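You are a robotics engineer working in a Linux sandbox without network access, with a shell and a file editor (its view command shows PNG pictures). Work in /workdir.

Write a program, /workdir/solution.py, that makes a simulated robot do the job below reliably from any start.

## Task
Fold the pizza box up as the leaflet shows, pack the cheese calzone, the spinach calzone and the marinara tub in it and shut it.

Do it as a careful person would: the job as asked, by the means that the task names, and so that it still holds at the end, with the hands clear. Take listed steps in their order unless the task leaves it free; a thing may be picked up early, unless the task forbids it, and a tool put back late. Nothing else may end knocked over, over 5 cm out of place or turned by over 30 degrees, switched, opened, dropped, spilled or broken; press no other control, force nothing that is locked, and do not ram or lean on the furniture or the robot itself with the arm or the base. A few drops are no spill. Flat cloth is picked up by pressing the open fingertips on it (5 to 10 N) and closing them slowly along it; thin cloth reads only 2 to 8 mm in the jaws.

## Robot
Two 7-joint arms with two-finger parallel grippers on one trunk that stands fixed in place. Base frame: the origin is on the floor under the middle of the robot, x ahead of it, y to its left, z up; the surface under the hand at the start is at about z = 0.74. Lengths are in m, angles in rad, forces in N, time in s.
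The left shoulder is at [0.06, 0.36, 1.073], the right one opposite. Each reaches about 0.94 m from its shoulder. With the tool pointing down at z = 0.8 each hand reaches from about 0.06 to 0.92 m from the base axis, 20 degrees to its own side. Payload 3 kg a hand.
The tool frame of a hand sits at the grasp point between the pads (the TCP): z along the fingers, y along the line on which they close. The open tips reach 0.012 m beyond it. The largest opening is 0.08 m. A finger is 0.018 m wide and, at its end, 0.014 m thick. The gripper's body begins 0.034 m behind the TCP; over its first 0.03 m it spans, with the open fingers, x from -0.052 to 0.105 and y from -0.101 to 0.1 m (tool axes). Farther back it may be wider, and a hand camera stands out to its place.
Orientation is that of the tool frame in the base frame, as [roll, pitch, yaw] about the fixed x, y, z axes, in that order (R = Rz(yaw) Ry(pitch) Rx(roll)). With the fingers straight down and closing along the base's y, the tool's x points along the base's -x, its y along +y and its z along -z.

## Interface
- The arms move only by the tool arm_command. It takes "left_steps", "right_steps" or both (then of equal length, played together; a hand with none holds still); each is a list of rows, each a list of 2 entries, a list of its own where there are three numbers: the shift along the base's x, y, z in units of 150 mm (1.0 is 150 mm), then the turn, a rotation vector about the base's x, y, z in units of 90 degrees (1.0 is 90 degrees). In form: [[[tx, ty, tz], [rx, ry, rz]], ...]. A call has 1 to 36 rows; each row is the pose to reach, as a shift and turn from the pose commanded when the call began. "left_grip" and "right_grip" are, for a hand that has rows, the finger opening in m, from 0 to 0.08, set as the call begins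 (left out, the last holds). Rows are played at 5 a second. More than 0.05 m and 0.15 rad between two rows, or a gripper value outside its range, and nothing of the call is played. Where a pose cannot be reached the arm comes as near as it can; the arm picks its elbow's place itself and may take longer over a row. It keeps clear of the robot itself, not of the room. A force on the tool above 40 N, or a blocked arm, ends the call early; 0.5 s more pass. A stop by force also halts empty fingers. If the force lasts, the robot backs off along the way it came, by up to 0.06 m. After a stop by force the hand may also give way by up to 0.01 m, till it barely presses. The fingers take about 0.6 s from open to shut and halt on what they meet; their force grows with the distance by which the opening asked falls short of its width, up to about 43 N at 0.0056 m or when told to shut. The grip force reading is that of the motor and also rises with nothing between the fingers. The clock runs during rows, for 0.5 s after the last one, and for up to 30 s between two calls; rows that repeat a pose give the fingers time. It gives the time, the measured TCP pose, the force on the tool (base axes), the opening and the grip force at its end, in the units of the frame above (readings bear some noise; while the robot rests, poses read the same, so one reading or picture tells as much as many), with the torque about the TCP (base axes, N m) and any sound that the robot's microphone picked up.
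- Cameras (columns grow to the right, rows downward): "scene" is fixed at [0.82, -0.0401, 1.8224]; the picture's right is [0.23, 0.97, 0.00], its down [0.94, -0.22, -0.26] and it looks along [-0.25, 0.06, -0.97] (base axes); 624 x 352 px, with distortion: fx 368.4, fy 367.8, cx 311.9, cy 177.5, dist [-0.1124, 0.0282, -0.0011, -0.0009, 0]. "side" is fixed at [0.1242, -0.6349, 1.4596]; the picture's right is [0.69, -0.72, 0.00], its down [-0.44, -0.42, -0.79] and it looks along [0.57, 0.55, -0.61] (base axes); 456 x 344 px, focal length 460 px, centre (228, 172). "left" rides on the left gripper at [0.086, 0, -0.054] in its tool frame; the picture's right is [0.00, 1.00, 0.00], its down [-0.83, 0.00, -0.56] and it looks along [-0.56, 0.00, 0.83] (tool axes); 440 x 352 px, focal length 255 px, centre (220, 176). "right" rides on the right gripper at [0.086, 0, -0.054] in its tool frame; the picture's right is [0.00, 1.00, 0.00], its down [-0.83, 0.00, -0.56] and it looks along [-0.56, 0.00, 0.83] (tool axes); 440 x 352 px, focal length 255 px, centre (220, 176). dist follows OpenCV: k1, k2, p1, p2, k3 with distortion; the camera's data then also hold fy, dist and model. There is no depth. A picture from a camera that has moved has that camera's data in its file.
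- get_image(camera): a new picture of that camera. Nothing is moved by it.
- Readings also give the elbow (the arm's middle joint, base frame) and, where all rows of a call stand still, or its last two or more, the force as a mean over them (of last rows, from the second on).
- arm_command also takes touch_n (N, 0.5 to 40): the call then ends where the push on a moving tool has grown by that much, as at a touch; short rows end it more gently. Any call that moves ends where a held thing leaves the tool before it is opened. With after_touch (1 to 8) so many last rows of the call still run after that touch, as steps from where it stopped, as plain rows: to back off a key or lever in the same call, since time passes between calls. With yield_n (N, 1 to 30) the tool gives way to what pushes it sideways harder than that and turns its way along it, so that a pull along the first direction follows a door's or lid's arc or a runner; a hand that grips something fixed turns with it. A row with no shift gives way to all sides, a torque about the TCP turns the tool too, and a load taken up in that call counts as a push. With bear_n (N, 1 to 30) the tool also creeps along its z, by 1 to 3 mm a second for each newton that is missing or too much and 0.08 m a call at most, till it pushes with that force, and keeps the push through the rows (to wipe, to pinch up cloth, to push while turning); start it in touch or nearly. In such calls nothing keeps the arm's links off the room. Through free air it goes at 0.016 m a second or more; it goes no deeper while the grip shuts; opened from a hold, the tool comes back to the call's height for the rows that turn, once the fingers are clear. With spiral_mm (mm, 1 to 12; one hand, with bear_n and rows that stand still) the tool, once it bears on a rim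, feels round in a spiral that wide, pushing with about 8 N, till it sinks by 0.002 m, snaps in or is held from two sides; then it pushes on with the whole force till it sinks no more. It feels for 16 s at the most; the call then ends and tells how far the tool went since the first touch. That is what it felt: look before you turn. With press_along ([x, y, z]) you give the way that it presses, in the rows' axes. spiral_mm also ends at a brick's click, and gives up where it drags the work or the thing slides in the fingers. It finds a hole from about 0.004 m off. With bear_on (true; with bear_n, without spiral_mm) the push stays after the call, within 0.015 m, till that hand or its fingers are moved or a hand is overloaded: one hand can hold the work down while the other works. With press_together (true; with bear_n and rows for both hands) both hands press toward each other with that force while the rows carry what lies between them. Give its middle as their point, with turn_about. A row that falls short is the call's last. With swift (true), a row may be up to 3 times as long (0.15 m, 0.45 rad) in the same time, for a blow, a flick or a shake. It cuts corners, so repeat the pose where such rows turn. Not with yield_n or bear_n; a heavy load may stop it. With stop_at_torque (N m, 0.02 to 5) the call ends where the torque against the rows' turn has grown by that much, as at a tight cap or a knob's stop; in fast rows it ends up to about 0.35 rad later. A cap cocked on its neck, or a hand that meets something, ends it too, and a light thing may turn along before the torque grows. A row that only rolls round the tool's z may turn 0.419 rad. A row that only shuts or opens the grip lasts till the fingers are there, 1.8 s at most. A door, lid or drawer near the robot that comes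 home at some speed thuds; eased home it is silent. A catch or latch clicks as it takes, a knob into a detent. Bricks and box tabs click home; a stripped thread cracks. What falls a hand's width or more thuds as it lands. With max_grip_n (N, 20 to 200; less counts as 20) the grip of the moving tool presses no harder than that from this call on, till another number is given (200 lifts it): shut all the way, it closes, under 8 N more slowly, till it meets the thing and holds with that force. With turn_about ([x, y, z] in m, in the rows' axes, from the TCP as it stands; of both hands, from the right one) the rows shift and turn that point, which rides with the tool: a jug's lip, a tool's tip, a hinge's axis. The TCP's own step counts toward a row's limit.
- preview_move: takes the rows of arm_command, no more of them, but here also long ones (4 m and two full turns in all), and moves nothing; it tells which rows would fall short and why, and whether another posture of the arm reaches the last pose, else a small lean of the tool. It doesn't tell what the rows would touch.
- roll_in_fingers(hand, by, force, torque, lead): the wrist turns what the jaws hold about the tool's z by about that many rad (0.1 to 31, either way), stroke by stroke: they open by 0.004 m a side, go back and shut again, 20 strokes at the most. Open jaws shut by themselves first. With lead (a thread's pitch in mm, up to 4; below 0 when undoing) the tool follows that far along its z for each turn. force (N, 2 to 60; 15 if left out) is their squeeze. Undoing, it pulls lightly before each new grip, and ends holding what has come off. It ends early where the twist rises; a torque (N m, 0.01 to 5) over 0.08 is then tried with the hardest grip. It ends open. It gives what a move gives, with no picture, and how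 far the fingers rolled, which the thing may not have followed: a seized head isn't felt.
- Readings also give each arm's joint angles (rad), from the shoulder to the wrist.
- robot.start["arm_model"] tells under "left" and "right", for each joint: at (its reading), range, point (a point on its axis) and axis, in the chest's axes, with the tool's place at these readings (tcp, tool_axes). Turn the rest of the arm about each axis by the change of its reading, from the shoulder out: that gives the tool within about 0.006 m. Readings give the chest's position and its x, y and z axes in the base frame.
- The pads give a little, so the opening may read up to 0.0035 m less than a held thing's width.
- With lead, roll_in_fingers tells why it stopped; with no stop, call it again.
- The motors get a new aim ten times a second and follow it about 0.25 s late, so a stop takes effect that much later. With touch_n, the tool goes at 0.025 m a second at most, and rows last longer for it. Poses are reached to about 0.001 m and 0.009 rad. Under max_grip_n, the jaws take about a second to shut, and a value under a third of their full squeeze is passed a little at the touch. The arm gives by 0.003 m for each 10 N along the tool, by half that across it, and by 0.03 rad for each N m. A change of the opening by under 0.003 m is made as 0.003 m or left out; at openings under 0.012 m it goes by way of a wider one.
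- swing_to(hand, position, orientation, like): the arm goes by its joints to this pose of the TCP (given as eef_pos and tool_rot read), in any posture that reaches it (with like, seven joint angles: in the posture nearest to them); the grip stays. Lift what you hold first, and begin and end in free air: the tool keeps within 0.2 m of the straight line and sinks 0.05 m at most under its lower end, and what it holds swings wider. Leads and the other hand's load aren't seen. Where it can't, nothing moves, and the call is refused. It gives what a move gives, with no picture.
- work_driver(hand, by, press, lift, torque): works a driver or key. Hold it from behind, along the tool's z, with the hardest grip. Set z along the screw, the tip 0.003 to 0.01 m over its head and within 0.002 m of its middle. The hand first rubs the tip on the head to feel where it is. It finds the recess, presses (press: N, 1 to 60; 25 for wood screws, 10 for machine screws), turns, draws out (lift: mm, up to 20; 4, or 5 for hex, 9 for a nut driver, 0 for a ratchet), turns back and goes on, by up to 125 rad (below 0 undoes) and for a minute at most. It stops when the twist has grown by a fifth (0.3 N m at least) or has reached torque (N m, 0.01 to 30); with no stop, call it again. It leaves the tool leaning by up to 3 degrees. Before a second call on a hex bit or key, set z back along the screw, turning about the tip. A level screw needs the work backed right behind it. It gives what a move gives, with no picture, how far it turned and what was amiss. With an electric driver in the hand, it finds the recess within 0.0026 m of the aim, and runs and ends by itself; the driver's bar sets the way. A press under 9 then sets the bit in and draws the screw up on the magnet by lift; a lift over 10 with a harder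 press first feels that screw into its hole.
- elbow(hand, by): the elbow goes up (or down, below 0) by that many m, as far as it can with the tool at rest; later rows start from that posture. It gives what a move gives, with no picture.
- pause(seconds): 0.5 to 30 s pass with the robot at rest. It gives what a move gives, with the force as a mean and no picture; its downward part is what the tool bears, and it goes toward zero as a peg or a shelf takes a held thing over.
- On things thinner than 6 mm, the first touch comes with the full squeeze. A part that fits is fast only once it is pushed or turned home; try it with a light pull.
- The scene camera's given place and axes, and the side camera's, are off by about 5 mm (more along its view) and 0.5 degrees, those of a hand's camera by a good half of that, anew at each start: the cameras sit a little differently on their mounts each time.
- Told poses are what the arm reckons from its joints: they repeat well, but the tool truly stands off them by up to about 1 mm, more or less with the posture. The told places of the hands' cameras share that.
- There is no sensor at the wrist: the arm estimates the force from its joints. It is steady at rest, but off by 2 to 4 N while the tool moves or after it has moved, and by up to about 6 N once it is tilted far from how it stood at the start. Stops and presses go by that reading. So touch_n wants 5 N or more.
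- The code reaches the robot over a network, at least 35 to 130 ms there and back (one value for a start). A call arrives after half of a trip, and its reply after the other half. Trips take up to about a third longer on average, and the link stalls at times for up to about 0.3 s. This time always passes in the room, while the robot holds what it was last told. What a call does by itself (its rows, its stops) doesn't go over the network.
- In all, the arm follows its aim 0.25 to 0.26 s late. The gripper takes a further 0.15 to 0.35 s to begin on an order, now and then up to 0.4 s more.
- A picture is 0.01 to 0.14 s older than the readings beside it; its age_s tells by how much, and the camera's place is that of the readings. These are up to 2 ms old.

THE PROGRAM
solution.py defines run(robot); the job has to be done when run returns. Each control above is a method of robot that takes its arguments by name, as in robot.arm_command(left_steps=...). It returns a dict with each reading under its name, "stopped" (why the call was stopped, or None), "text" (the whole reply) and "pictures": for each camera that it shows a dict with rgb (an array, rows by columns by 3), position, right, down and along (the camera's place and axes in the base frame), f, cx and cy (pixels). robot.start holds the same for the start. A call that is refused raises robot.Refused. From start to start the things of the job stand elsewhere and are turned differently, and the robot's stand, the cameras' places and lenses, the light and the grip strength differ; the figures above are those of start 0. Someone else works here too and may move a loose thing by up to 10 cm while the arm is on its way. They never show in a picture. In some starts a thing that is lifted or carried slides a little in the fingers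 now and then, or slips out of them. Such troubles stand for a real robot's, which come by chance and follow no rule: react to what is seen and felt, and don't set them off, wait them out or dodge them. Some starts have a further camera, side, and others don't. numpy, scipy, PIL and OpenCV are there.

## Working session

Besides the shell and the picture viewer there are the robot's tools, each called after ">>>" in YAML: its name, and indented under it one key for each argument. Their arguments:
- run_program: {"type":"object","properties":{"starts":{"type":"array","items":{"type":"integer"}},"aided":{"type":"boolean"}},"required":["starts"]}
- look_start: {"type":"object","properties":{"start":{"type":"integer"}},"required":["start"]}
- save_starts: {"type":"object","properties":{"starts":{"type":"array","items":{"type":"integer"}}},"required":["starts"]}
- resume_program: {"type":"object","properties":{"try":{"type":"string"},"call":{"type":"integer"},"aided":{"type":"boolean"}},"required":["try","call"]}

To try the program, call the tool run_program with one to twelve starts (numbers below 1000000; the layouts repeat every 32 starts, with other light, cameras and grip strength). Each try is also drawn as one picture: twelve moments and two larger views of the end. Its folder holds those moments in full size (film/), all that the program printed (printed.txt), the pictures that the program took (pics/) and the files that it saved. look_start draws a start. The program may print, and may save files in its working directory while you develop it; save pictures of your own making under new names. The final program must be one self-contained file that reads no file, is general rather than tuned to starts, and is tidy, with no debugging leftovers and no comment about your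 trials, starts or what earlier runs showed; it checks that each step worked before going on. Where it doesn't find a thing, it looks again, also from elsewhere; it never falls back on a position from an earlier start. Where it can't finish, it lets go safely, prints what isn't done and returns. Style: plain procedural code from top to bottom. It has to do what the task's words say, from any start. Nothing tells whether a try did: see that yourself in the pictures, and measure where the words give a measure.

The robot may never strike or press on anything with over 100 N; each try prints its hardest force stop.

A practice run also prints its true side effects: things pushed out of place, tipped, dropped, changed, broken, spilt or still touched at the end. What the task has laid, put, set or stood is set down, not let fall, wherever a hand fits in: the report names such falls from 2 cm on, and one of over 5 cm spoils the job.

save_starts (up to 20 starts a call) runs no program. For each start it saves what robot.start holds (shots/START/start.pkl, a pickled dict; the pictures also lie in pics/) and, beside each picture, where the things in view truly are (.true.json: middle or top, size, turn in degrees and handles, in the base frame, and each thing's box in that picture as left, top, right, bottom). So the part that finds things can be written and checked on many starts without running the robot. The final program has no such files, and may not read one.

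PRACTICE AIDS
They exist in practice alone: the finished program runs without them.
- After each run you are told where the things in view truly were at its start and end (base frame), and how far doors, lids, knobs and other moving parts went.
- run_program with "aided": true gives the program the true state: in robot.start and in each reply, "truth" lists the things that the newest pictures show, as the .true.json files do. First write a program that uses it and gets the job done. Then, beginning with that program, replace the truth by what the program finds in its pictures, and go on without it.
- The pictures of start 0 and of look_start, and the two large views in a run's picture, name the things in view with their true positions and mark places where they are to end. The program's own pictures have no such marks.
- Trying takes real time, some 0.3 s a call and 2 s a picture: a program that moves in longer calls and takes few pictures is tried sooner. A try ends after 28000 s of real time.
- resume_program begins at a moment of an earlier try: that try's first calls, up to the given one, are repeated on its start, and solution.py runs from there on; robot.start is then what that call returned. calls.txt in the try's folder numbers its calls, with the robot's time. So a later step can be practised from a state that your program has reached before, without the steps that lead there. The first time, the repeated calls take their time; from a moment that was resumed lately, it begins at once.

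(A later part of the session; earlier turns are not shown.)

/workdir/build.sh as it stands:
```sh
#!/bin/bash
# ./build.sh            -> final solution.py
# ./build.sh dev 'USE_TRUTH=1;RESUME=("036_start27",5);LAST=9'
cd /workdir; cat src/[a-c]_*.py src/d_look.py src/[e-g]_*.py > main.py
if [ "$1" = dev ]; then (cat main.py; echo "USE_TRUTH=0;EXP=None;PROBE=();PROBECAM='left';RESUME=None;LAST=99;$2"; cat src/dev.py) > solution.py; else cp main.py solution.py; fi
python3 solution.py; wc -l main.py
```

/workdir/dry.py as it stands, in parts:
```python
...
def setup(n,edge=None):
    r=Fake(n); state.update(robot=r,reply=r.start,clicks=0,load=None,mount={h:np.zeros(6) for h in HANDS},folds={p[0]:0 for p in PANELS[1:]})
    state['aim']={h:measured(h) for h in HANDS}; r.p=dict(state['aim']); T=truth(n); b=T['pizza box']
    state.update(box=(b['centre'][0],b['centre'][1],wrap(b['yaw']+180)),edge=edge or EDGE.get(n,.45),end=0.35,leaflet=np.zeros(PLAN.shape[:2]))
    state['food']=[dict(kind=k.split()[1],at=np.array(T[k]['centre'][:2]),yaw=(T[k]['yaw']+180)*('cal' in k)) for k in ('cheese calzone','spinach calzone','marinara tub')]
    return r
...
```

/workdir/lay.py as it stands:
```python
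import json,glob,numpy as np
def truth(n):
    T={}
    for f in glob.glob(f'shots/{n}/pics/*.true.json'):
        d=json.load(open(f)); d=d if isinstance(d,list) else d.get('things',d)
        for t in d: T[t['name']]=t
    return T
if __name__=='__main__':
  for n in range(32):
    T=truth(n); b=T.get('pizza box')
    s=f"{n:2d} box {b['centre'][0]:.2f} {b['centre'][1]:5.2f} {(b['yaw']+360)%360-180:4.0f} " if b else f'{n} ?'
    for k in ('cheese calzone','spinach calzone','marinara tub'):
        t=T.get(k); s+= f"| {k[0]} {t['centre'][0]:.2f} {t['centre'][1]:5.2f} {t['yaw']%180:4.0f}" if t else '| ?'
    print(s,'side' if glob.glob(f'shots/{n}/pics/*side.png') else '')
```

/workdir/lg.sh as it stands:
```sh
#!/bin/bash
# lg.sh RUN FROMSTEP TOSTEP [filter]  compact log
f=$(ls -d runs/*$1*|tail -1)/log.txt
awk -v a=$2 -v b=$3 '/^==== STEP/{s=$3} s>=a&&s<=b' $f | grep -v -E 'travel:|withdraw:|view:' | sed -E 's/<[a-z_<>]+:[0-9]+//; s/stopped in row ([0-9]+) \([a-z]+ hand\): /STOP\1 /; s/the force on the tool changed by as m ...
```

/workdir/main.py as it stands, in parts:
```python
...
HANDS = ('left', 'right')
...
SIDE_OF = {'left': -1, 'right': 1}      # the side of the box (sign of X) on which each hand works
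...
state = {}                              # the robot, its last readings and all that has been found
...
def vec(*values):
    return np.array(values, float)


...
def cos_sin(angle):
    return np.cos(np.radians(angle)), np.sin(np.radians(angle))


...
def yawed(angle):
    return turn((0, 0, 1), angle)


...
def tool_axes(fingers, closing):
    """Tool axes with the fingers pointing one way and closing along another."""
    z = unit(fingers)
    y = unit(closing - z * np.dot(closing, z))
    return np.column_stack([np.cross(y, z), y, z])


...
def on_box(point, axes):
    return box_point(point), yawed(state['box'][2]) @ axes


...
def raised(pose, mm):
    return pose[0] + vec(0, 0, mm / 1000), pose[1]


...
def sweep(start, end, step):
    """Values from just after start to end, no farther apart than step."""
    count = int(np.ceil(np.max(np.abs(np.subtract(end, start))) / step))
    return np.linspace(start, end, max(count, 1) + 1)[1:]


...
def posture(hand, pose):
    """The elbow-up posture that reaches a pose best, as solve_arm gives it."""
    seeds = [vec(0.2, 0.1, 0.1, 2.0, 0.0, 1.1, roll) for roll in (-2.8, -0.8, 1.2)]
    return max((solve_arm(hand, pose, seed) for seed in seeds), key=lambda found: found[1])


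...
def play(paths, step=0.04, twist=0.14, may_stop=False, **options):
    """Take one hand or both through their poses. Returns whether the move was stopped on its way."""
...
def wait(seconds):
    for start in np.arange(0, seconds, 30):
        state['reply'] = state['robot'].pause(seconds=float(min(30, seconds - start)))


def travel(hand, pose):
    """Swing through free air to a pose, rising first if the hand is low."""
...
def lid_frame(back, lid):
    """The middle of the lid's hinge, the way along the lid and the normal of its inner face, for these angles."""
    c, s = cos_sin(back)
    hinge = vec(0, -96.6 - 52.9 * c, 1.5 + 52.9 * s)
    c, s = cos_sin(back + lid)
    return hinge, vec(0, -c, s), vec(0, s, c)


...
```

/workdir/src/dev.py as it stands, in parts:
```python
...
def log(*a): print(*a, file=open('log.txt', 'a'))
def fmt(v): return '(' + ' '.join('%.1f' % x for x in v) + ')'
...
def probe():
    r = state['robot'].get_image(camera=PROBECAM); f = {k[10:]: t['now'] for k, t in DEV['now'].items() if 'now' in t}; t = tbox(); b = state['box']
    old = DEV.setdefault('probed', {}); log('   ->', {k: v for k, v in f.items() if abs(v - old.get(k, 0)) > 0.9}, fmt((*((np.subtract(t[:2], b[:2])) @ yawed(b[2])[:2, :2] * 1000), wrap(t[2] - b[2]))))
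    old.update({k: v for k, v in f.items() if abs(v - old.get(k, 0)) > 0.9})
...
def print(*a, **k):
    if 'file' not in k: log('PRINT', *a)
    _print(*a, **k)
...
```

```bash
cd /workdir; W=260 ./lg.sh 047 0 99 | tail -50; tail -45 runs/047_start27/log.txt | cut -c1-230
```

```text
[725] push:7 L(-135.2 -212 110.3) F(-0.4 2.4 0.9) op79.6/0.1 R(134.4 -211.4 110.6) F(2.2 -1.9 -2.4) op79.6/0.1
 cmd (27.3 0 120 21)
 -> {'right lid wing': 54.8, 'left lid wing': 55.8, 'right back ear': 83, 'left back ear': 83, 'lid flap': 60.5, 'back wall': 27.1, 'right side': 89.1, 'left side': 89.1, 'wall top': 89.8, 'inner wall': 89.4} (-5.2 -0.6 1.3)
[727] push:7 L(-118.9 -209.5 113.8) F(-0 3.6 2.3) op79.6/0 R(119.1 -209.5 113.2) F(3.1 -0.7 -2.3) op79.6/0.1
 cmd (28.3 0 104 21)
 -> {'right lid wing': 59.8, 'left lid wing': 57.5} (-4.2 -0.5 1.3)
[729] push:7 L(-118.9 -120.8 183.9) F(-0.1 0.6 -0.6) op79.6/0.4 R(119 -120.4 183.6) F(0.4 -3.1 -2.3) op79.6/0
 cmd (60 3 104 21)
 -> {'left lid wing': 60.5, 'right lid wing': 63.3, 'lid': 3.4, 'right back ear': 87.3, 'left back ear': 87.3, 'back wall': 59.2} (-4.2 -1.5 1.3)
[731] push:7 L(-119 -12.3 192.7) F(-1 1.1 0.1) op79.6/0.2 R(119.2 -12.7 193.2) F(1.6 -2.9 -0.5) op79.6/0.1
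 cmd (89 8 104 21)
 -> {'left lid wing': 67, 'right lid wing': 71.3, 'lid': 7.5, 'left back ear': 89.2, 'right back ear': 89.2, 'back wall': 84.4} (-3.2 -0.5 1.3)
[733] push:7 L(-119 34.9 170.2) F(-0.2 1.3 1.9) op79.6/0.1 R(119.1 35.3 171) F(0.9 -1.4 -1.4) op79.6/0
 cmd (90 28 104 22)
 -> {'front wall': 89.5, 'left back ear': 82.6, 'right back ear': 82.6, 'back wall': 25.6, 'left lid wing': 65.7, 'right lid wing': 67.6, 'lid': -0.8} (-3.2 -0.5 1.3)
[735] push:7 L(-109.7 45.6 162) F(0.3 2.9 0.2) op79.6/0 R(109.5 45.6 161.9) F(1.2 -0.9 -1.2) op79.6/0.1
 cmd (90 32 95 25)
 -> {} (-3.2 -0.5 1.3)
[737] push:7 L(-101 55.3 154.1) F(-1 0.8 1.8) op79.6/0.1 R(100.5 55 153.6) F(1.7 -0.6 -0.3) op79.6/0
 cmd (90 36 86 27)
 -> {} (-3.2 -0.5 1.3)
[739] push:7 L(-101.3 74.9 125.5) F(-1.5 2.3 0) op79.6/0 R(100.9 74.7 126.8) F(1.2 -1.6 -0.3) op79.6/0.1
 cmd (90 50 86 27)
 -> {} (-3.2 -0.5 1.3)
[741] push:7 L(-101.5 90.3 84) F(0.4 0.7 0) op79.6/0.2 R(101.2 90.8 84.3) F(0 -0.4 -1.2) op79.6/0
 cmd (90 68 86 27)
 -> {} (-3.2 -0.5 1.3)
[745] push:7 L(-115.3 90.3 84.2) F(-0.3 1.8 -1.1) op79.6/0.1 R(114.9 90.5 84.3) F(-0.7 -0.4 -1.9) op79.6/0.1
 cmd (90 68 100 27)
 -> {} (-3.2 -0.5 1.3)
[747] push:7 L(-205 43.8 164.1) F(2.3 2.3 0.8) op79.6/0 R(205 44.2 164.2) F(1.2 -0.7 -2.8) op79.6/0
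 cmd (90 30 190 27)
 -> {} (-3.2 -0.5 1.3)
[723] travel:258<<module>:11 SW L(-204.5 -211.3 140.6) F(0.6 1.6 1.3) op79.6/0.1
[724] travel:258<<module>:11 SW R(204.8 -211.6 140.3) F(1.2 1.0 -0.9) op79.6/0.0
[725] push:7<<module>:12  L(-135.2 -212.0 110.3) F(-0.4 2.4 0.9) op79.6/0.1 R(134.4 -211.4 110.6) F(2.2 -1.9 -2.4) op79.6/0.1
    cmd (27.3 0.0 120.0 21.0)
   -> {'right lid wing': 54.8, 'left lid wing': 55.8, 'right back ear': 83.0, 'left back ear': 83.0, 'lid flap': 60.5, 'back wall': 27.1, 'right side': 89.1, 'left side': 89.1, 'wall top': 89.8, 'inner wall': 89.4} (-5.2 -0.6 1.3)
[727] push:7<<module>:13  L(-118.9 -209.5 113.8) F(-0.0 3.6 2.3) op79.6/0.0 R(119.1 -209.5 113.2) F(3.1 -0.7 -2.3) op79.6/0.1
    cmd (28.3 0.0 104.0 21.0)
   -> {'right lid wing': 59.8, 'left lid wing': 57.5} (-4.2 -0.5 1.3)
[729] push:7<<module>:14  L(-118.9 -120.8 183.9) F(-0.1 0.6 -0.6) op79.6/0.4 R(119.0 -120.4 183.6) F(0.4 -3.1 -2.3) op79.6/0.0
    cmd (60.0 3.0 104.0 21.0)
   -> {'left lid wing': 60.5, 'right lid wing': 63.3, 'lid': 3.4, 'right back ear': 87.3, 'left back ear': 87.3, 'back wall': 59.2} (-4.2 -1.5 1.3)
[731] push:7<<module>:15  L(-119.0 -12.3 192.7) F(-1.0 1.1 0.1) op79.6/0.2 R(119.2 -12.7 193.2) F(1.6 -2.9 -0.5) op79.6/0.1
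    cmd (89.0 8.0 104.0 21.0)
   -> {'left lid wing': 67.0, 'right lid wing': 71.3, 'lid': 7.5, 'left back ear': 89.2, 'right back ear': 89.2, 'back wall': 84.4} (-3.2 -0.5 1.3)
[733] push:7<<module>:16  L(-119.0 34.9 170.2) F(-0.2 1.3 1.9) op79.6/0.1 R(119.1 35.3 171.0) F(0.9 -1.4 -1.4) op79.6/0.0
    cmd (90.0 28.0 104.0 22.0)
   -> {'front wall': 89.5, 'left back ear': 82.6, 'right back ear': 82.6, 'back wall': 25.6, 'left lid wing': 65.7, 'right lid wing': 67.6, 'lid': -0.8} (-3.2 -0.5 1.3)
[735] push:7<<module>:17  L(-109.7 45.6 162.0) F(0.3 2.9 0.2) op79.6/0.0 R(109.5 45.6 161.9) F(1.2 -0.9 -1.2) op79.6/0.1
    cmd (90.0 32.0 95.0 25.0)
   -> {} (-3.2 -0.5 1.3)
[737] push:7<<module>:18  L(-101.0 55.3 154.1) F(-1.0 0.8 1.8) op79.6/0.1 R(100.5 55.0 153.6) F(1.7 -0.6 -0.3) op79.6/0.0
    cmd (90.0 36.0 86.0 27.0)
   -> {} (-3.2 -0.5 1.3)
[739] push:7<<module>:19  L(-101.3 74.9 125.5) F(-1.5 2.3 0.0) op79.6/0.0 R(100.9 74.7 126.8) F(1.2 -1.6 -0.3) op79.6/0.1
    cmd (90.0 50.0 86.0 27.0)
   -> {} (-3.2 -0.5 1.3)
[741] push:7<<module>:20  L(-101.5 90.3 84.0) F(0.4 0.7 0.0) op79.6/0.2 R(101.2 90.8 84.3) F(0.0 -0.4 -1.2) op79.6/0.0
    cmd (90.0 68.0 86.0 27.0)
   -> {} (-3.2 -0.5 1.3)
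[745] push:7<<module>:22  L(-115.3 90.3 84.2) F(-0.3 1.8 -1.1) op79.6/0.1 R(114.9 90.5 84.3) F(-0.7 -0.4 -1.9) op79.6/0.1
    cmd (90.0 68.0 100.0 27.0)
   -> {} (-3.2 -0.5 1.3)
[747] push:7<<module>:23  L(-205.0 43.8 164.1) F(2.3 2.3 0.8) op79.6/0.0 R(205.0 44.2 164.2) F(1.2 -0.7 -2.8) op79.6/0.0
    cmd (90.0 30.0 190.0 27.0)
   -> {} (-3.2 -0.5 1.3)
```

```bash
cd /workdir
cat > exp1.py <<'E'
def fork_width(back, lid, depth=23):
    c, s = cos_sin(back + lid)
    return 80 if back < 65 else min(80, (depth + 2 + max(0, -4.8 * s - 12.7 * c)) / (0.93 * s))
def pusher(hand, back, lid, x, depth=23):
    hinge, along, normal = lid_frame(back, lid)
    side = SIDE_OF[hand]
    axes = yawed(-22 * side) @ tool_axes((-side, 0, -1), vec(0, -side, 0))
    return on_box(hinge + 142 * along + depth * normal + (side * x, 0, 0) - axes @ (-9, -side * fork_width(back, lid, depth) / 2, 12), axes)
def push(places, **options):
    w = fork_width(*places[-1][:2], *places[-1][3:]) / 1000
    play({hand: [pusher(hand, *place) for place in places] for hand in HANDS}, left_grip=w, right_grip=w, **options)
    log('    cmd', fmt(places[-1])); probe()
back, lid = state['folds']['back wall'], state['folds']['lid']
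for hand in HANDS:
    travel(hand, raised(pusher(hand, back, lid, 200), 30))
push([(back, lid, 175), (back, lid, 125)])
push([(back + 1, lid, 104)], step=0.005)
push(sweep((back + 1, lid, 104), (64, 3, 104), 5), step=0.015)
push([(70, 4, 104)], step=0.015)
push(sweep((70, 4, 104), (89, 8, 100), 5), step=0.015)
push(sweep((89, 8, 100), (90, 22, 83), 4), step=0.01)
for lid in (30, 37, 43, 48, 53, 58):
    push([(90, lid, 83)], step=0.006)
push([(90, 66, 85, 19)], step=0.006)
wait(35)
push([(90, 66, 110, 19)], step=0.005)
push([(90, 58, 160), (90, 30, 200)])
E
./build.sh dev 'RESUME=["045_start27",14];EXP="exp1.py";LAST=0;PROBECAM="scene"'
```

```text
1563 main.py
```

>>> resume_program:
  try: "045_start27"
  call: 722
  aided: true

```text
start 27: the program crashed; ended at 1518 s after 2 calls; force stops 0; side effects: none; picture: runs/048_start27/film.png
truly, at the start (base frame, m): pizza box middle [0.569, -0.17, 0.741], turned -179.0 degrees; cheese calzone middle [0.502, 0.194, 0.753], turned 73.0 degrees; pizza box inside top [0.569, -0.172, 0.743], turned -179.0 degrees; spinach calzone middle [0.688, 0.154, 0.753], turned 103.0 degrees; marinara tub middle [0.771, 0.033, 0.754], turned 139.0 degrees; pizza box right side middle [0.451, -0.172, 0.741], turned to -0.0 degrees (shut 90.0, open 0.0); pizza box right back ear middle [0.452, -0.294, 0.741], turned to 0.0 degrees (shut 90.0, open 0.0); pizza box back wall middle [0.571, -0.293, 0.741], turned to -0.0 degrees (shut 90.0, open 0.0); pizza box right front ear middle [0.45, -0.049, 0.741], turned to -0.0 degrees (shut 90.0, open 0.0); pizza box front wall middle [0.568, -0.047, 0.741], turned to -0.0 degrees (shut 90.0, open 0.0); pizza box left side middle [0.687, -0.169, 0.741], turned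 to 0.0 degrees (shut 90.0, open 0.0); pizza box left back ear middle [0.689, -0.291, 0.741], turned to 0.0 degrees (shut 90.0, open 0.0); pizza box lid middle [0.572, -0.411, 0.741], turned to 0.0 degrees (shut 90.0, open 0.0); pizza box right lid wing middle [0.464, -0.416, 0.741], turned to 0.0 degrees (shut 90.0, open 0.0); pizza box wall top middle [0.567, -0.017, 0.741], turned to -0.0 degrees (shut 90.0, open 0.0); pizza box inner wall middle [0.567, 0.012, 0.741], turned to -0.0 degrees (shut 90.0, open 0.0)
truly, at the end (base frame, m): pizza box middle [0.601, -0.028, 0.741], turned 89.0 degrees; cheese calzone middle [0.515, 0.286, 0.753], turned 71.0 degrees; pizza box inside top [0.599, -0.028, 0.743], turned 89.0 degrees; spinach calzone middle [0.575, -0.067, 0.756], turned -2.0 degrees; marinara tub middle [0.652, -0.034, 0.757], turned 139.0 degrees; pizza box right lid wing middle [0.383, 0.076, 0.824], turned to 54.8 degrees (shut 90.0, open 0.0); pizza box lid flap middle [0.293, -0.02, 0.87], turned to 60.5 degrees (shut 90.0, open 0.0); pizza box lid middle [0.375, -0.022, 0.807], turned to -0.2 degrees (shut 90.0, open 0.0); pizza box right back ear middle [0.506, 0.037, 0.768], turned to 83.0 degrees (shut 90.0, open 0.0); pizza box back wall middle [0.481, -0.025, 0.754], turned to 27.1 degrees (shut 90.0, open 0.0); pizza box left lid wing middle [0.378, -0.121, 0.824], turned to 55.8 degrees (shut 90.0, open 0.0); pizza box right side middle [0.603, 0.064, 0.768], turned to 89.1 degrees (shut 90.0, open 0.0); pizza box left back ear middle [0.503, -0.088, 0.768], turned to 83.0 degrees (shut 90.0, open 0.0); pizza box left side middle [0.599, -0.12, 0.768], turned to 89.1 degrees (shut 90.0, open 0.0); pizza box wall top middle [0.694, -0.031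, 0.795], turned to 89.8 degrees (shut 90.0, open 0.0)
truly, parts that move: pizza box right side turns from 90 (shut) to 0 (open) degrees: -0 at the start, -0 to 89.1 on the way, 89.1 at the end; pizza box right back ear turns from 90 (shut) to 0 (open) degrees: 0 at the start, 0 to 83 on the way, 83 at the end; pizza box back wall turns from 90 (shut) to 0 (open) degrees: -0 at the start, -0 to 27.1 on the way, 27.1 at the end; pizza box right front ear turns from 90 (shut) to 0 (open) degrees: -0 at the start, -0 to -0 on the way, -0 at the end; pizza box front wall turns from 90 (shut) to 0 (open) degrees: -0 at the start, -0 to -0 on the way, -0 at the end; pizza box left side turns from 90 (shut) to 0 (open) degrees: 0 at the start, 0 to 89.1 on the way, 89.1 at the end; pizza box left back ear turns from 90 (shut) to 0 (open) degrees: 0 at the start, 0 to 83 on the way, 83 at the end; pizza box lid turns from 90 (shut) to 0 (open) degrees: 0 at the start, -0.2 to 0 on the way, -0.2 at the end
Traceback (most recent call last):
  File "solution.py", line 1640, in run
    if EXP: exec(open('/workdir/' + EXP).read(), globals())
            ~~~~^^^^^^^^^^^^^^^^^^^^^^^^^^^^^^^^^^^^^^^^^^^
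  File "<string>", line 15, in <module>
  File "solution.py", line 258, in travel
    reply = state['reply'] = state['robot'].swing_to(
                             ~~~~~~~~~~~~~~~~~~~~~~~^
  File "solution.py", line 1578, in call
    try: r = getattr(s.r, name)(**kw)
             ~~~~~~~~~~~~~~~~~~^^^^^^
Refused: it found no way there; nothing moved
```

```bash
cd /workdir; cat runs/048_start27/log.txt | cut -c1-200; cat dry3.py | head -60
```

```text
[723] travel:258<<module>:15 SW L(-198.5 -302.3 143.4) F(-0.6 2.3 -0.9) op79.6/0.1
[724] REFUSED swing_to ['travel:258', '<module>:15'] it found no way there; nothing moved
Traceback (most recent call last):
  File "solution.py", line 1640, in run
    if EXP: exec(open('/workdir/' + EXP).read(), globals())
            ~~~~^^^^^^^^^^^^^^^^^^^^^^^^^^^^^^^^^^^^^^^^^^^
  File "<string>", line 15, in <module>
  File "solution.py", line 258, in travel
    reply = state['reply'] = state['robot'].swing_to(
                             ~~~~~~~~~~~~~~~~~~~~~~~^
  File "solution.py", line 1578, in call
    try: r = getattr(s.r, name)(**kw)
             ~~~~~~~~~~~~~~~~~~^^^^^^
Refused: it found no way there; nothing moved

exec(open('dry.py').read().split("if __name__")[0])
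def segd(a,b,c,d):
    t=np.linspace(0,1,12)[:,None]; P=a+t*(b-a); Q=c+t*(d-c); return np.linalg.norm(P[:,None]-Q[None],axis=2).min()
_chk=Fake.chk
def chk(s,h,room):
    _chk(s,h,room)
    w=[f.function+':'+str(f.lineno) for f in inspect.stack(0)[2:9] if f.function not in('play','move','grip','<listcomp>','travel','view','approach','call')][0]
    A={k:arm_at(k,s.q[k])[1] for k in HANDS}
    d=min(segd(A['left'][i],A['left'][j],A['right'][k],A['right'][l]) for i,j in((3,5),(5,6)) for k,l in((3,5),(5,6),(1,3)))
    if d<0.22: s.warn[w,'links']=min(s.warn.get((w,'links'),9),round(float(d),3))
Fake.chk=chk
import sys
for n,e in ((27,.45),(21,.5)):
    r=setup(n,e); calibrate_cameras()
    for i,(what,step) in list(enumerate(job()))[2:]:
        if i in (10,11,12,13) or i>int(sys.argv[1]): continue
        state['clicks']=5
        try: ok=step()
        except Exception as x: ok=repr(x)
        if r.warn or ok is not True: print(n,i,what,ok,r.warn); r.warn={}
        if i==7: state['folds'].update({'front wall':90,'left side':89,'right side':89,'wall top':86,'inner wall':93})
```

```bash
cd /workdir; cat dry.py | head -70; cat > t2.py <<'E'
exec(open('dry.py').read().split("if __name__")[0])
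r=setup(27,.45); state['box']=(0.6,-0.025,-90)
exec(open('exp1.py').read().split("def push(")[0])
for hand in HANDS:
    for pl in [(27,0,200),(27,0,104),(60,3,104),(89,8,100),(90,30,83),(90,58,83),(90,66,83),(90,30,200)]:
        p=pusher(hand,*pl); q,room=posture(hand,p); print(hand,pl,np.round(p[0],3),np.round(q,2),round(room,2))
E
python3 t2.py
```

```text
import sys,pickle,time
exec(open('main.py').read())
from lay import truth
np.set_printoptions(precision=2,suppress=True,linewidth=160)
import inspect
class Fake:
    class Refused(Exception): pass
    def __init__(s,n):
        s.start=pickle.load(open(f'shots/{n}/start.pkl','rb')); s.q={h:np.array(s.start[h+'_joint angles']) for h in HANDS}; s.w={h:.08 for h in HANDS}; s.calls=0; s.warn={}
    def rep(s,stop=None):
        s.calls+=1; r=dict(stopped=stop,text='')
        for h in HANDS:
            p,R=s.p[h]; r[h+'_eef_pos']=p; r[h+'_tool_rot']=Rotation.from_matrix(R).as_euler('xyz'); r[h+'_opening']=s.w[h]; r[h+'_finger_force']=6
        return r
    def chk(s,h,room):
        w=[f.function+':'+str(f.lineno) for f in inspect.stack(0)[2:9] if f.function not in('play','move','grip','<listcomp>','travel','view','approach')][0]
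        if room<0.15: s.warn[w,h]=min(s.warn.get((w,h),9),round(room,3))
        d=np.linalg.norm(backed(s.p['left'],207)[0]-backed(s.p['right'],207)[0])
        if d<0.19: s.warn[w,'wrists']=min(s.warn.get((w,'wrists'),9),round(d,3))
    def arm_command(s,**k):
        base=dict(s.p)
        for h in HANDS:
            if h+'_grip' in k: assert 0<=k[h+'_grip']<=0.08; s.w[h]=k[h+'_grip']
        for i in range(len(k.get('left_steps') or k['right_steps'])):
            for h in HANDS:
                if h+'_steps' in k:
                    t,r=k[h+'_steps'][i]; new=(base[h][0]+np.array(t)*.15,Rotation.from_rotvec(np.array(r)*np.pi/2).as_matrix()@base[h][1])
                    assert np.linalg.norm(new[0]-s.p[h][0])<0.05 and np.linalg.norm(rotation_between(new[1],s.p[h][1]))<0.15
                    s.p[h]=new; s.q[h],room=solve_arm(h,new,s.q[h]); s.chk(h,room)
        return s.rep('touch' if k.get('touch_n')==6 else None)
    def swing_to(s,hand,position,orientation,like):
        s.p[hand]=np.array(position),Rotation.from_euler('xyz',orientation).as_matrix(); s.q[hand],room=solve_arm(hand,s.p[hand],np.array(like)); s.chk(hand,room); return s.rep()
    def pause(s,seconds): return s.rep()
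EDGE={n:0.5 for n in (3,5,10,11,12,14,15,19,20,21,22)}
def setup(n,edge=None):
    r=Fake(n); state.update(robot=r,reply=r.start,clicks=0,load=None,mount={h:np.zeros(6) for h in HANDS},folds={p[0]:0 for p in PANELS[1:]})
    state['aim']={h:measured(h) for h in HANDS}; r.p=dict(state['aim']); T=truth(n); b=T['pizza box']
    state.update(box=(b['centre'][0],b['centre'][1],wrap(b['yaw']+180)),edge=edge or EDGE.get(n,.45),end=0.35,leaflet=np.zeros(PLAN.shape[:2]))
    state['food']=[dict(kind=k.split()[1],at=np.array(T[k]['centre'][:2]),yaw=(T[k]['yaw']+180)*('cal' in k)) for k in ('cheese calzone','spinach calzone','marinara tub')]
    return r
def snap(h): return None
def find_food(p): return [dict(i) for i in state['food']]
def gather_food(p): return len(p)>1
def fit_box(p,m,a,b): x,y,w=state['box']; return dict(x=x*1000,y=y*1000,yaw=w,**state['folds']),1
def fit_outline(p,g,s): return g,1
def still_pinched(*a): pass
if __name__=='__main__':
  for n,e in ((27,.45),(21,.5)):
    r=setup(n,e); t=time.time()
    for v in FOOD_VIEWS: table_view(*v)
    calibrate_cameras()
    for what,step in job()[1:]:
        ok=step()
        if r.warn or not ok: print(n,what,ok,r.warn); r.warn={}
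    print(n,r.calls,time.time()-t)
left (27, 0, 200) [0.3  0.17 0.85] [ 0.52 -0.2   0.06  3.04  2.26  0.57 -2.8 ] 0.0
left (27, 0, 104) [0.3  0.08 0.85] [ 0.73 -0.04  0.12  2.83  2.59  0.47 -2.88] 0.21
left (60, 3, 104) [0.39 0.08 0.93] [ 0.67 -0.13  0.06  2.7   2.02  0.36 -2.38] 0.33
left (89, 8, 100) [0.52 0.08 0.94] [ 0.28  0.11  0.24  2.41  1.63  0.44 -2.17] 0.63
left (90, 30, 83) [0.57 0.07 0.91] [ 0.09  0.31  0.43  2.23  1.57  0.36 -2.18] 0.81
left (90, 58, 83) [0.6  0.06 0.85] [ 0.16  0.5   0.35  2.09  1.64  0.35 -2.31] 0.93
left (90, 66, 83) [0.6  0.06 0.83] [ 0.14  0.55  0.38  2.06  1.68  0.33 -2.37] 0.91
left (90, 30, 200) [0.57 0.18 0.91] [ 0.11  0.19  0.14  2.36  1.48  0.59 -2.24] 0.67
right (27, 0, 200) [ 0.3  -0.22  0.85] [ 0.71 -0.29 -0.38  3.04  2.02  0.52 -2.81] -0.05
right (27, 0, 104) [ 0.3  -0.13  0.85] [ 0.48 -0.13  0.26  2.95  2.44  0.53 -2.81] 0.09
right (60, 3, 104) [ 0.39 -0.13  0.93] [ 0.67 -0.22 -0.07  2.8   1.89  0.41 -2.36] 0.23
right (89, 8, 100) [ 0.52 -0.13  0.94] [ 0.45  0.05 -0.05  2.48  1.58  0.53 -2.19] 0.56
right (90, 30, 83) [ 0.57 -0.12  0.91] [ 0.18  0.24  0.23  2.3   1.56  0.48 -2.21] 0.74
right (90, 58, 83) [ 0.6  -0.11  0.85] [-0.1   0.48  0.52  2.17  1.55  0.35 -2.34] 0.87
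right (90, 66, 83) [ 0.6  -0.11  0.83] [ 0.09  0.5   0.32  2.14  1.65  0.42 -2.39] 0.9
right (90, 30, 200) [ 0.57 -0.23  0.91] [ 0.09  0.17  0.04  2.39  1.41  0.67 -2.27] 0.65
```

```bash
cd /workdir; cat > exp1.py <<'E'
def pusher(hand, back, lid, x, width, skew=22, depth=22):
    hinge, along, normal = lid_frame(back, lid)
    side = SIDE_OF[hand]
    axes = yawed(-skew * side) @ tool_axes((-side, 0, -1), vec(0, -side, 0))
    return on_box(hinge + 132 * along + depth * normal + (side * x, 0, 0) - axes @ (-9, -side * width / 2, 12), axes)
def push(places, **options):
    w = places[-1][3] / 1000
    play({hand: [pusher(hand, *place) for place in places] for hand in HANDS}, left_grip=w, right_grip=w, **options)
    log('    cmd', fmt(places[-1])); probe()
back, lid = state['folds']['back wall'], state['folds']['lid']
for hand in HANDS:
    travel(hand, raised(pusher(hand, back, lid, 180, 56, -8), 40))
push([(back, lid, 160, 56, -8), (back, lid, 125, 56, -8)])
push([(back + 1, lid, 104, 56, -8)], step=0.005)
push(sweep((back + 1, lid, 104, 56, -8), (60, 3, 104, 56, 0), 5), step=0.015)
push(sweep((60, 3, 104, 56, 0), (84, 6, 98, 56, 22), 5), step=0.015)
push(sweep((84, 6, 98, 42), (89, 10, 90, 42), 4), step=0.01)
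push(sweep((89, 10, 90, 28), (90, 22, 83, 28), 4), step=0.01)
for lid, width in ((31, 33), (39, 41), (46, 49), (52, 57), (58, 68)):
    push([(90, lid, 83, width)], step=0.006)
push([(90, 66, 85, 80, 22, 19)], step=0.006)
wait(35)
push([(90, 66, 115, 80, 22, 19)], step=0.005)
push([(90, 58, 160, 80), (90, 30, 200, 80)])
E
cat > t2.py <<'E'
exec(open('dry.py').read().split("if __name__")[0])
r=setup(27,.45); state['box']=(0.59,-0.025,-90)
exec(open('exp1.py').read().split("def push(")[0])
for hand in HANDS:
    for pl in [(25,0,180,56,-8),(25,0,104,56,-8),(25,0,180,56,0),(25,0,104,56,0),(60,3,104,56,0),(84,6,98,56),(90,58,83,68)]:
        p=pusher(hand,*pl); q,room=posture(hand,p); print(hand,pl,np.round(p[0],3),np.round(q,2),round(room,2))
E
python3 t2.py
```

```text
left (25, 0, 180, 56, -8) [0.31 0.17 0.84] [ 0.3  -0.06  0.09  2.92  1.54  0.76 -2.75] 0.11
left (25, 0, 104, 56, -8) [0.31 0.1  0.84] [ 0.4   0.02  0.24  2.82  1.75  0.68 -2.72] 0.22
left (25, 0, 180, 56, 0) [0.31 0.17 0.84] [ 0.56 -0.08 -0.12  2.95  1.73  0.7  -2.77] 0.08
left (25, 0, 104, 56, 0) [0.31 0.09 0.84] [ 0.44  0.01  0.25  2.83  1.96  0.63 -2.75] 0.2
left (60, 3, 104, 56, 0) [0.4  0.09 0.92] [ 0.33 -0.09  0.2   2.7   1.5   0.67 -2.34] 0.34
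left (84, 6, 98, 56) [0.48 0.08 0.93] [ 0.33  0.04  0.26  2.5   1.78  0.41 -2.26] 0.53
left (90, 58, 83, 68) [0.58 0.06 0.85] [ 0.16  0.48  0.36  2.14  1.72  0.35 -2.38] 0.9
right (25, 0, 180, 56, -8) [ 0.31 -0.22  0.84] [ 0.21 -0.09 -0.02  2.97  1.36  0.81 -2.77] 0.07
right (25, 0, 104, 56, -8) [ 0.31 -0.15  0.84] [ 1.07 -0.04 -0.59  2.89  1.61  0.71 -2.74] 0.14
right (25, 0, 180, 56, 0) [ 0.31 -0.22  0.84] [ 0.25 -0.12 -0.01  3.    1.54  0.76 -2.77] 0.03
right (25, 0, 104, 56, 0) [ 0.31 -0.14  0.84] [ 0.59 -0.05 -0.06  2.92  1.82  0.68 -2.76] 0.12
right (60, 3, 104, 56, 0) [ 0.4  -0.14  0.92] [ 0.27 -0.15  0.12  2.76  1.39  0.74 -2.37] 0.28
right (84, 6, 98, 56) [ 0.48 -0.13  0.93] [ 0.79 -0.02 -0.32  2.59  1.7   0.48 -2.27] 0.45
right (90, 58, 83, 68) [ 0.58 -0.11  0.85] [-0.06  0.45  0.49  2.21  1.64  0.36 -2.41] 0.83
```

```bash
cd /workdir; sed -i 's/hinge + 132 \* along/hinge + 120 * along/; s/pusher(hand, back, lid, 180, 56, -8), 40/pusher(hand, back, lid, 160, 56, -8), 60/; s/push(\[(back, lid, 160, 56, -8), /push([(back, lid, 150, 56, -8), /' exp1.py; ./build.sh dev 'RESUME=["045_start27",14];EXP="exp1.py";LAST=0;PROBECAM="scene"'; cat > sh.sh <<'E'
#!/bin/bash
# sh.sh [RUN] [tail]: compact log of the last run
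f=$(ls -d runs/*$1*|tail -1)/log.txt; tail -${2:-200} $f | sed -E 's/<[a-z_<>]+:[0-9]+//; s/stopped in row ([0-9]+) \([a-z]+ hand\): /STOP\1 /; s/the force on the tool changed by as much.*/touch/; s/; the command.*//; s/\(the readings.*//; s/  +/ /g; s/\.0\b//g'"; s/'//g; s/ lid wing/W/g; s/ back ear/BE/g; s/left/l/g; s/right/r/g" | cut -c1-${W:-200}
E
chmod +x sh.sh
```

```text
1563 main.py
```

>>> resume_program:
  try: "045_start27"
  call: 722
  aided: true

```text
start 27: the program ran to its end; ended at 1578 s after 32 calls; force stops 0; side effects: none; picture: runs/049_start27/film.png
truly, at the start (base frame, m): pizza box middle [0.569, -0.17, 0.741], turned -179.0 degrees; cheese calzone middle [0.502, 0.194, 0.753], turned 73.0 degrees; pizza box inside top [0.569, -0.172, 0.743], turned -179.0 degrees; spinach calzone middle [0.688, 0.154, 0.753], turned 103.0 degrees; marinara tub middle [0.771, 0.033, 0.754], turned 139.0 degrees; pizza box right side middle [0.451, -0.172, 0.741], turned to -0.0 degrees (shut 90.0, open 0.0); pizza box right back ear middle [0.452, -0.294, 0.741], turned to 0.0 degrees (shut 90.0, open 0.0); pizza box back wall middle [0.571, -0.293, 0.741], turned to -0.0 degrees (shut 90.0, open 0.0); pizza box right front ear middle [0.45, -0.049, 0.741], turned to -0.0 degrees (shut 90.0, open 0.0); pizza box front wall middle [0.568, -0.047, 0.741], turned to -0.0 degrees (shut 90.0, open 0.0); pizza box left side middle [0.687, -0.169, 0.741], turned to 0.0 degrees (shut 90.0, open 0.0); pizza box left back ear middle [0.689, -0.291, 0.741], turned to 0.0 degrees (shut 90.0, open 0.0); pizza box lid middle [0.572, -0.411, 0.741], turned to 0.0 degrees (shut 90.0, open 0.0); pizza box right lid wing middle [0.464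, -0.416, 0.741], turned to 0.0 degrees (shut 90.0, open 0.0); pizza box wall top middle [0.567, -0.017, 0.741], turned to -0.0 degrees (shut 90.0, open 0.0); pizza box inner wall middle [0.567, 0.012, 0.741], turned to -0.0 degrees (shut 90.0, open 0.0)
truly, at the end (base frame, m): pizza box middle [0.691, -0.038, 0.741], turned 86.0 degrees; cheese calzone middle [0.515, 0.286, 0.753], turned 71.0 degrees; pizza box inside top [0.689, -0.038, 0.743], turned 86.0 degrees; spinach calzone middle [0.661, -0.077, 0.756], turned -5.0 degrees; marinara tub middle [0.741, -0.045, 0.757], turned 137.0 degrees; pizza box right lid wing middle [0.527, 0.069, 0.867], turned to 64.3 degrees (shut 90.0, open 0.0); pizza box left lid wing middle [0.515, -0.123, 0.866], turned to 63.3 degrees (shut 90.0, open 0.0); pizza box right back ear middle [0.6, 0.031, 0.769], turned to 85.1 degrees (shut 90.0, open 0.0); pizza box left back ear middle [0.592, -0.094, 0.769], turned to 85.1 degrees (shut 90.0, open 0.0); pizza box lid middle [0.507, -0.026, 0.854], turned to 19.2 degrees (shut 90.0, open 0.0); pizza box lid flap middle [0.47, -0.024, 0.951], turned to 60.5 degrees (shut 90.0, open 0.0); pizza box left side middle [0.685, -0.13, 0.768], turned to 89.0 degrees (shut 90.0, open 0.0); pizza box right side middle [0.697, 0.054, 0.768], turned to 89.0 degrees (shut 90.0, open 0.0); pizza box back wall middle [0.574, -0.03, 0.759], turned to 39.7 degrees (shut 90.0, open 0.0); pizza box wall top middle [0.784, -0.044, 0.795], turned to 87.8 degrees (shut 90.0, open 0.0); pizza box inner wall middle [0.781, -0.044, 0.769], turned to 91.4 degrees (shut 90.0, open 0.0)
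truly, parts that move: pizza box right side turns from 90 (shut) to 0 (open) degrees: -0 at the start, -0 to 89.1 on the way, 89 at the end; pizza box right back ear turns from 90 (shut) to 0 (open) degrees: 0 at the start, 0 to 90.1 on the way, 85.1 at the end; pizza box back wall turns from 90 (shut) to 0 (open) degrees: -0 at the start, -0 to 90.5 on the way, 39.7 at the end; pizza box right front ear turns from 90 (shut) to 0 (open) degrees: -0 at the start, -0 to -0 on the way, -0 at the end; pizza box front wall turns from 90 (shut) to 0 (open) degrees: -0 at the start, -0 to -0 on the way, -0 at the end; pizza box left side turns from 90 (shut) to 0 (open) degrees: 0 at the start, 0 to 89.1 on the way, 89 at the end; pizza box left back ear turns from 90 (shut) to 0 (open) degrees: 0 at the start, 0 to 90.1 on the way, 85.1 at the end; pizza box lid turns from 90 (shut) to 0 (open) degrees: 0 at the start, -0.4 to 42.5 on the way, 19.2 at the end
```

```bash
cd /workdir; ./sh.sh
```

```text
[723] travel:258 SW L(-178.2 -266.2 162.7) F(0.3 1.8 1.3) op79.6/0.1
[724] travel:258 SW R(179 -265.6 162.4) F(0.8 0.8 -0.7) op79.6/0
[725] push:8 L(-143.6 -265.7 102.3) F(-0.2 1.5 0.6) op55.6/0.1 R(142.7 -266.4 102.1) F(1.7 -1.6 -2) op55.6/0.1
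 cmd (27.3 0 125 56 -8)
 -> {rW: 54.8, lW: 55.8, lid flap: 60.5, rBE: 83, lBE: 83, back wall: 27.1, r side: 89.1, l side: 89.1, wall top: 89.8, inner wall: 89.4} (-5.2 -0.6 1.3)
[727] push:8 L(-123 -264.2 104.8) F(-0.6 3.1 2.5) op55.4/0 R(122.6 -264.2 104.9) F(4.1 -1.1 -2.1) op55.4/0.1
 cmd (28.3 0 104 56 -8)
 -> {rW: 70.4, lW: 66.7} (-5.2 -0.6 1.3)
[729] push:8 L(-119.1 -185.6 166.2) F(-1.2 0.8 -0.5) op55.6/0 R(118.4 -186.5 165.7) F(1.3 -2.7 -2.1) op55.6/0.1
 cmd (60 3 104 56 0)
 -> {lW: 65.8, lid: 3.4, rBE: 87.3, lBE: 87.3, back wall: 59} (-4.2 -1.5 1.3)
[731] push:8 L(-101.8 -111.3 175.8) F(-1.6 3.6 0.9) op55.6/0 R(101.3 -112.5 176.1) F(1.8 -1.4 -1.7) op55.6/0
 cmd (84 6 98 56 22)
 -> {rW: 73.2, lW: 69, lid: 6, rBE: 88.7, lBE: 88.7, back wall: 77.3} (-1.8 13.6 1.3)
[733] push:8 L(-96.3 -81.4 171.4) F(-1.6 0.8 2.1) op41.6/0 R(95.9 -82.6 171.9) F(2.1 -2 -1.2) op41.6/0
 cmd (89 10 90 42)
 -> {rW: 70.6, lW: 66.6, lid: 8.9, rBE: 89.8, lBE: 89.8, back wall: 90.3} (-0.9 16.6 1.3)
[735] push:8 L(-95 -48.2 160) F(-6.7 0.5 2.2) op27.7/0.5 R(94.8 -48.7 160.1) F(7.1 -1.9 1.5) op28.1/1.7
 cmd (90 22 83 28)
 -> {lW: 68.2, rW: 68.8, lid: 23} (0.7 24.7 -0.7)
[737] push:8 L(-93.7 -35.6 149) F(-5.9 4.1 0.6) op33.4/1.8 R(93.3 -36.3 148.8) F(6 -2.3 0.3) op33.4/0.4
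 cmd (90 31 83 33)
 -> {lid: 36.5, back wall: 87.7} (-0.3 25.7 0.3)
[739] push:8 L(-91.1 -28 139.7) F(-5.7 -1 8.9) op41.2/0.1 R(92 -29 139.6) F(7.2 -5.5 7.3) op41.4/0
 cmd (90 39 83 41)
 -> {lid: 42.5} (0.7 25.7 -0.7)
[741] push:8 L(-91.7 -22.2 125.7) F(-6 1.5 3.1) op49.8/1.7 R(91 -22.1 128.9) F(7.7 -1.5 6.7) op50/1.1
 cmd (90 46 83 49)
 -> {rW: 65.7, lW: 65.5, lid: 41.3, back wall: 90, wall top: 87.9, inner wall: 91.4} (0.9 44.7 0.3)
[743] push:8 L(-89.7 -18.5 118.5) F(-8.5 -0.4 10.9) op56.7/0.7 R(89.6 -19.5 118.1) F(7.8 -3.5 9.5) op57.8/0.6
 cmd (90 52 83 57)
 -> {rW: 63.9, lW: 63.8} (0.5 56.7 1.3)
[745] push:8 L(-88.2 -19.2 104.3) F(-6.9 0.6 6.7) op68/0.6 R(88.5 -19 107.1) F(9.7 -4.2 11.4) op67.8/0.2
 cmd (90 58 83 68)
 -> {lW: 62.5, rW: 62.5} (0.9 70.7 -0.7)
[747] push:8 L(-86.1 -21 89.2) F(-6.5 -0.4 5.8) op80/0 R(86.3 -21 91.8) F(7 -2.8 9) op79.8/0.4
 cmd (90 66 85 80 22 19)
 -> {} (1.2 87.8 -0.7)
[751] push:8 L(-113.2 -21.7 87.7) F(1.6 1.5 2.2) op80/0.1 R(113.5 -22.1 88.1) F(1.1 -1.6 -2.1) op79.8/0.1
 cmd (90 66 115 80 22 19)
 -> {rW: 64.3, rBE: 86.8, lBE: 86.8, lid: 23.3, back wall: 54.6} (1.1 89.8 -1.7)
[753] push:8 L(-198.5 -60 148.8) F(-0 0.4 1.5) op80/0.1 R(198.6 -59.8 149.2) F(1.5 -0.7 -1.4) op79.8/0.1
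 cmd (90 30 200 80)
 -> {rBE: 85.1, lBE: 85.1, lid: 19.2, back wall: 39.7} (1.1 89.8 -1.7)
```

```bash
cd /workdir
cat > exp1.py <<'E'
def pusher(hand, back, lid, s, depth, x, width, skew=30):
    hinge, along, normal = lid_frame(back, lid)
    side = SIDE_OF[hand]
    axes = yawed(-skew * side) @ tool_axes((-side, 0, -1), vec(0, -side, 0))
    return on_box(hinge + s * along + depth * normal + (side * x, 0, 0) - axes @ (-9, -side * width / 2, 12), axes)
def push(*places, **options):
    w = places[-1][5] / 1000
    play({hand: [pusher(hand, *place) for place in places] for hand in HANDS}, left_grip=w, right_grip=w, **options)
    log('    cmd', fmt(places[-1])); probe()
back, lid = state['folds']['back wall'], state['folds']['lid']
for hand in HANDS:
    travel(hand, raised(pusher(hand, back, lid, 120, 18, 160, 56, -8), 60))
push((back, lid, 120, 18, 150, 56, -8), (back, lid, 120, 18, 125, 56, -8))
push((back + 1, lid, 120, 18, 106, 56, -8), step=0.005)
push(*sweep((back + 1, lid, 120, 18, 106, 56, -8), (55, 3, 150, 17, 104, 56, 0), 5), step=0.015)
push(*sweep((55, 3, 150, 17, 104, 56, 0), (66, 4, 150, 22, 97, 56, 30), 5), step=0.015)
push((70, 4, 150, 31, 96, 39), step=0.004)
push(*sweep((70, 4, 150, 31, 96, 39), (90, 10, 147, 31, 91, 39), 4), step=0.01)
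push(*sweep((90, 10, 147, 31, 91, 39), (90, 22, 144, 30, 83, 39), 4), step=0.01)
for lid, width in ((32, 45), (41, 54), (48, 63), (54, 74)):
    push((90, lid, 140, 30, 83, width), step=0.006)
push((90, 66, 140, 18, 85, 80), step=0.006)
wait(35)
push((90, 66, 140, 18, 115, 80), step=0.005)
push((90, 58, 140, 18, 160, 80), (90, 30, 140, 18, 200, 80))
E
./build.sh dev 'RESUME=["045_start27",14];EXP="exp1.py";LAST=0;PROBECAM="scene"'
```

```text
1563 main.py
```

>>> resume_program:
  try: "045_start27"
  call: 722
  aided: true

```text
start 27: the program crashed; ended at 1539 s after 23 calls; force stops 1, the hardest at 40 N; side effects: pizza box right dust is still touched; pizza box left dust is still touched; picture: runs/050_start27/film.png
truly, at the start (base frame, m): pizza box middle [0.569, -0.17, 0.741], turned -179.0 degrees; cheese calzone middle [0.502, 0.194, 0.753], turned 73.0 degrees; pizza box inside top [0.569, -0.172, 0.743], turned -179.0 degrees; spinach calzone middle [0.688, 0.154, 0.753], turned 103.0 degrees; marinara tub middle [0.771, 0.033, 0.754], turned 139.0 degrees; pizza box right side middle [0.451, -0.172, 0.741], turned to -0.0 degrees (shut 90.0, open 0.0); pizza box right back ear middle [0.452, -0.294, 0.741], turned to 0.0 degrees (shut 90.0, open 0.0); pizza box back wall middle [0.571, -0.293, 0.741], turned to -0.0 degrees (shut 90.0, open 0.0); pizza box right front ear middle [0.45, -0.049, 0.741], turned to -0.0 degrees (shut 90.0, open 0.0); pizza box front wall middle [0.568, -0.047, 0.741], turned to -0.0 degrees (shut 90.0, open 0.0); pizza box left side middle [0.687, -0.169, 0.741], turned to 0.0 degrees (shut 90.0, open 0.0); pizza box left back ear middle [0.689, -0.291, 0.741], turned to 0.0 degrees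 (shut 90.0, open 0.0); pizza box lid middle [0.572, -0.411, 0.741], turned to 0.0 degrees (shut 90.0, open 0.0); pizza box right lid wing middle [0.464, -0.416, 0.741], turned to 0.0 degrees (shut 90.0, open 0.0); pizza box wall top middle [0.567, -0.017, 0.741], turned to -0.0 degrees (shut 90.0, open 0.0); pizza box inner wall middle [0.567, 0.012, 0.741], turned to -0.0 degrees (shut 90.0, open 0.0)
truly, at the end (base frame, m): pizza box middle [0.678, -0.037, 0.741], turned 88.0 degrees; cheese calzone middle [0.515, 0.286, 0.753], turned 71.0 degrees; pizza box inside top [0.676, -0.037, 0.743], turned 88.0 degrees; spinach calzone middle [0.649, -0.076, 0.756], turned -2.0 degrees; marinara tub middle [0.727, -0.043, 0.757], turned 137.0 degrees; pizza box left lid wing middle [0.648, -0.133, 0.861], turned to 61.9 degrees (shut 90.0, open 0.0); pizza box right lid wing middle [0.656, 0.061, 0.861], turned to 62.5 degrees (shut 90.0, open 0.0); pizza box lid middle [0.635, -0.035, 0.869], turned to 35.5 degrees (shut 90.0, open 0.0); pizza box left back ear middle [0.582, -0.096, 0.769], turned to 89.9 degrees (shut 90.0, open 0.0); pizza box right back ear middle [0.587, 0.03, 0.769], turned to 89.9 degrees (shut 90.0, open 0.0); pizza box back wall middle [0.581, -0.033, 0.768], turned to 90.4 degrees (shut 90.0, open 0.0); pizza box left side middle [0.674, -0.129, 0.768], turned to 88.5 degrees (shut 90.0, open 0.0); pizza box right side middle [0.681, 0.055, 0.768], turned to 88.5 degrees (shut 90.0, open 0.0); pizza box lid flap middle [0.711, -0.038, 0.94], turned to 60.5 degrees (shut 90.0, open 0.0); pizza box wall top middle [0.771, -0.041, 0.795], turned to 81.4 degrees (shut 90.0, open 0.0); pizza box inner wall middle [0.767, -0.041, 0.769], turned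 to 97.7 degrees (shut 90.0, open 0.0)
truly, parts that move: pizza box right side turns from 90 (shut) to 0 (open) degrees: -0 at the start, -0 to 89.1 on the way, 88.5 at the end; pizza box right back ear turns from 90 (shut) to 0 (open) degrees: 0 at the start, 0 to 91.4 on the way, 89.9 at the end; pizza box back wall turns from 90 (shut) to 0 (open) degrees: -0 at the start, -0 to 90.6 on the way, 90.4 at the end; pizza box right front ear turns from 90 (shut) to 0 (open) degrees: -0 at the start, -0 to -0 on the way, -0 at the end; pizza box front wall turns from 90 (shut) to 0 (open) degrees: -0 at the start, -0 to -0 on the way, -0 at the end; pizza box left side turns from 90 (shut) to 0 (open) degrees: 0 at the start, 0 to 89.1 on the way, 88.5 at the end; pizza box left back ear turns from 90 (shut) to 0 (open) degrees: 0 at the start, 0 to 91.7 on the way, 89.9 at the end; pizza box lid turns from 90 (shut) to 0 (open) degrees: 0 at the start, -0.2 to 41 on the way, 35.5 at the end
Traceback (most recent call last):
  File "solution.py", line 1640, in run
    if EXP: exec(open('/workdir/' + EXP).read(), globals())
            ~~~~^^^^^^^^^^^^^^^^^^^^^^^^^^^^^^^^^^^^^^^^^^^
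  File "<string>", line 21, in <module>
  File "<string>", line 8, in push
  File "solution.py", line 214, in play
    raise Setback(reply['stopped'])
<run_path>.Setback: stopped in row 3 (left hand): the force on the tool passed its limit at 40 N (the readings are from after the stop); the commanded pose is now the measured one
```

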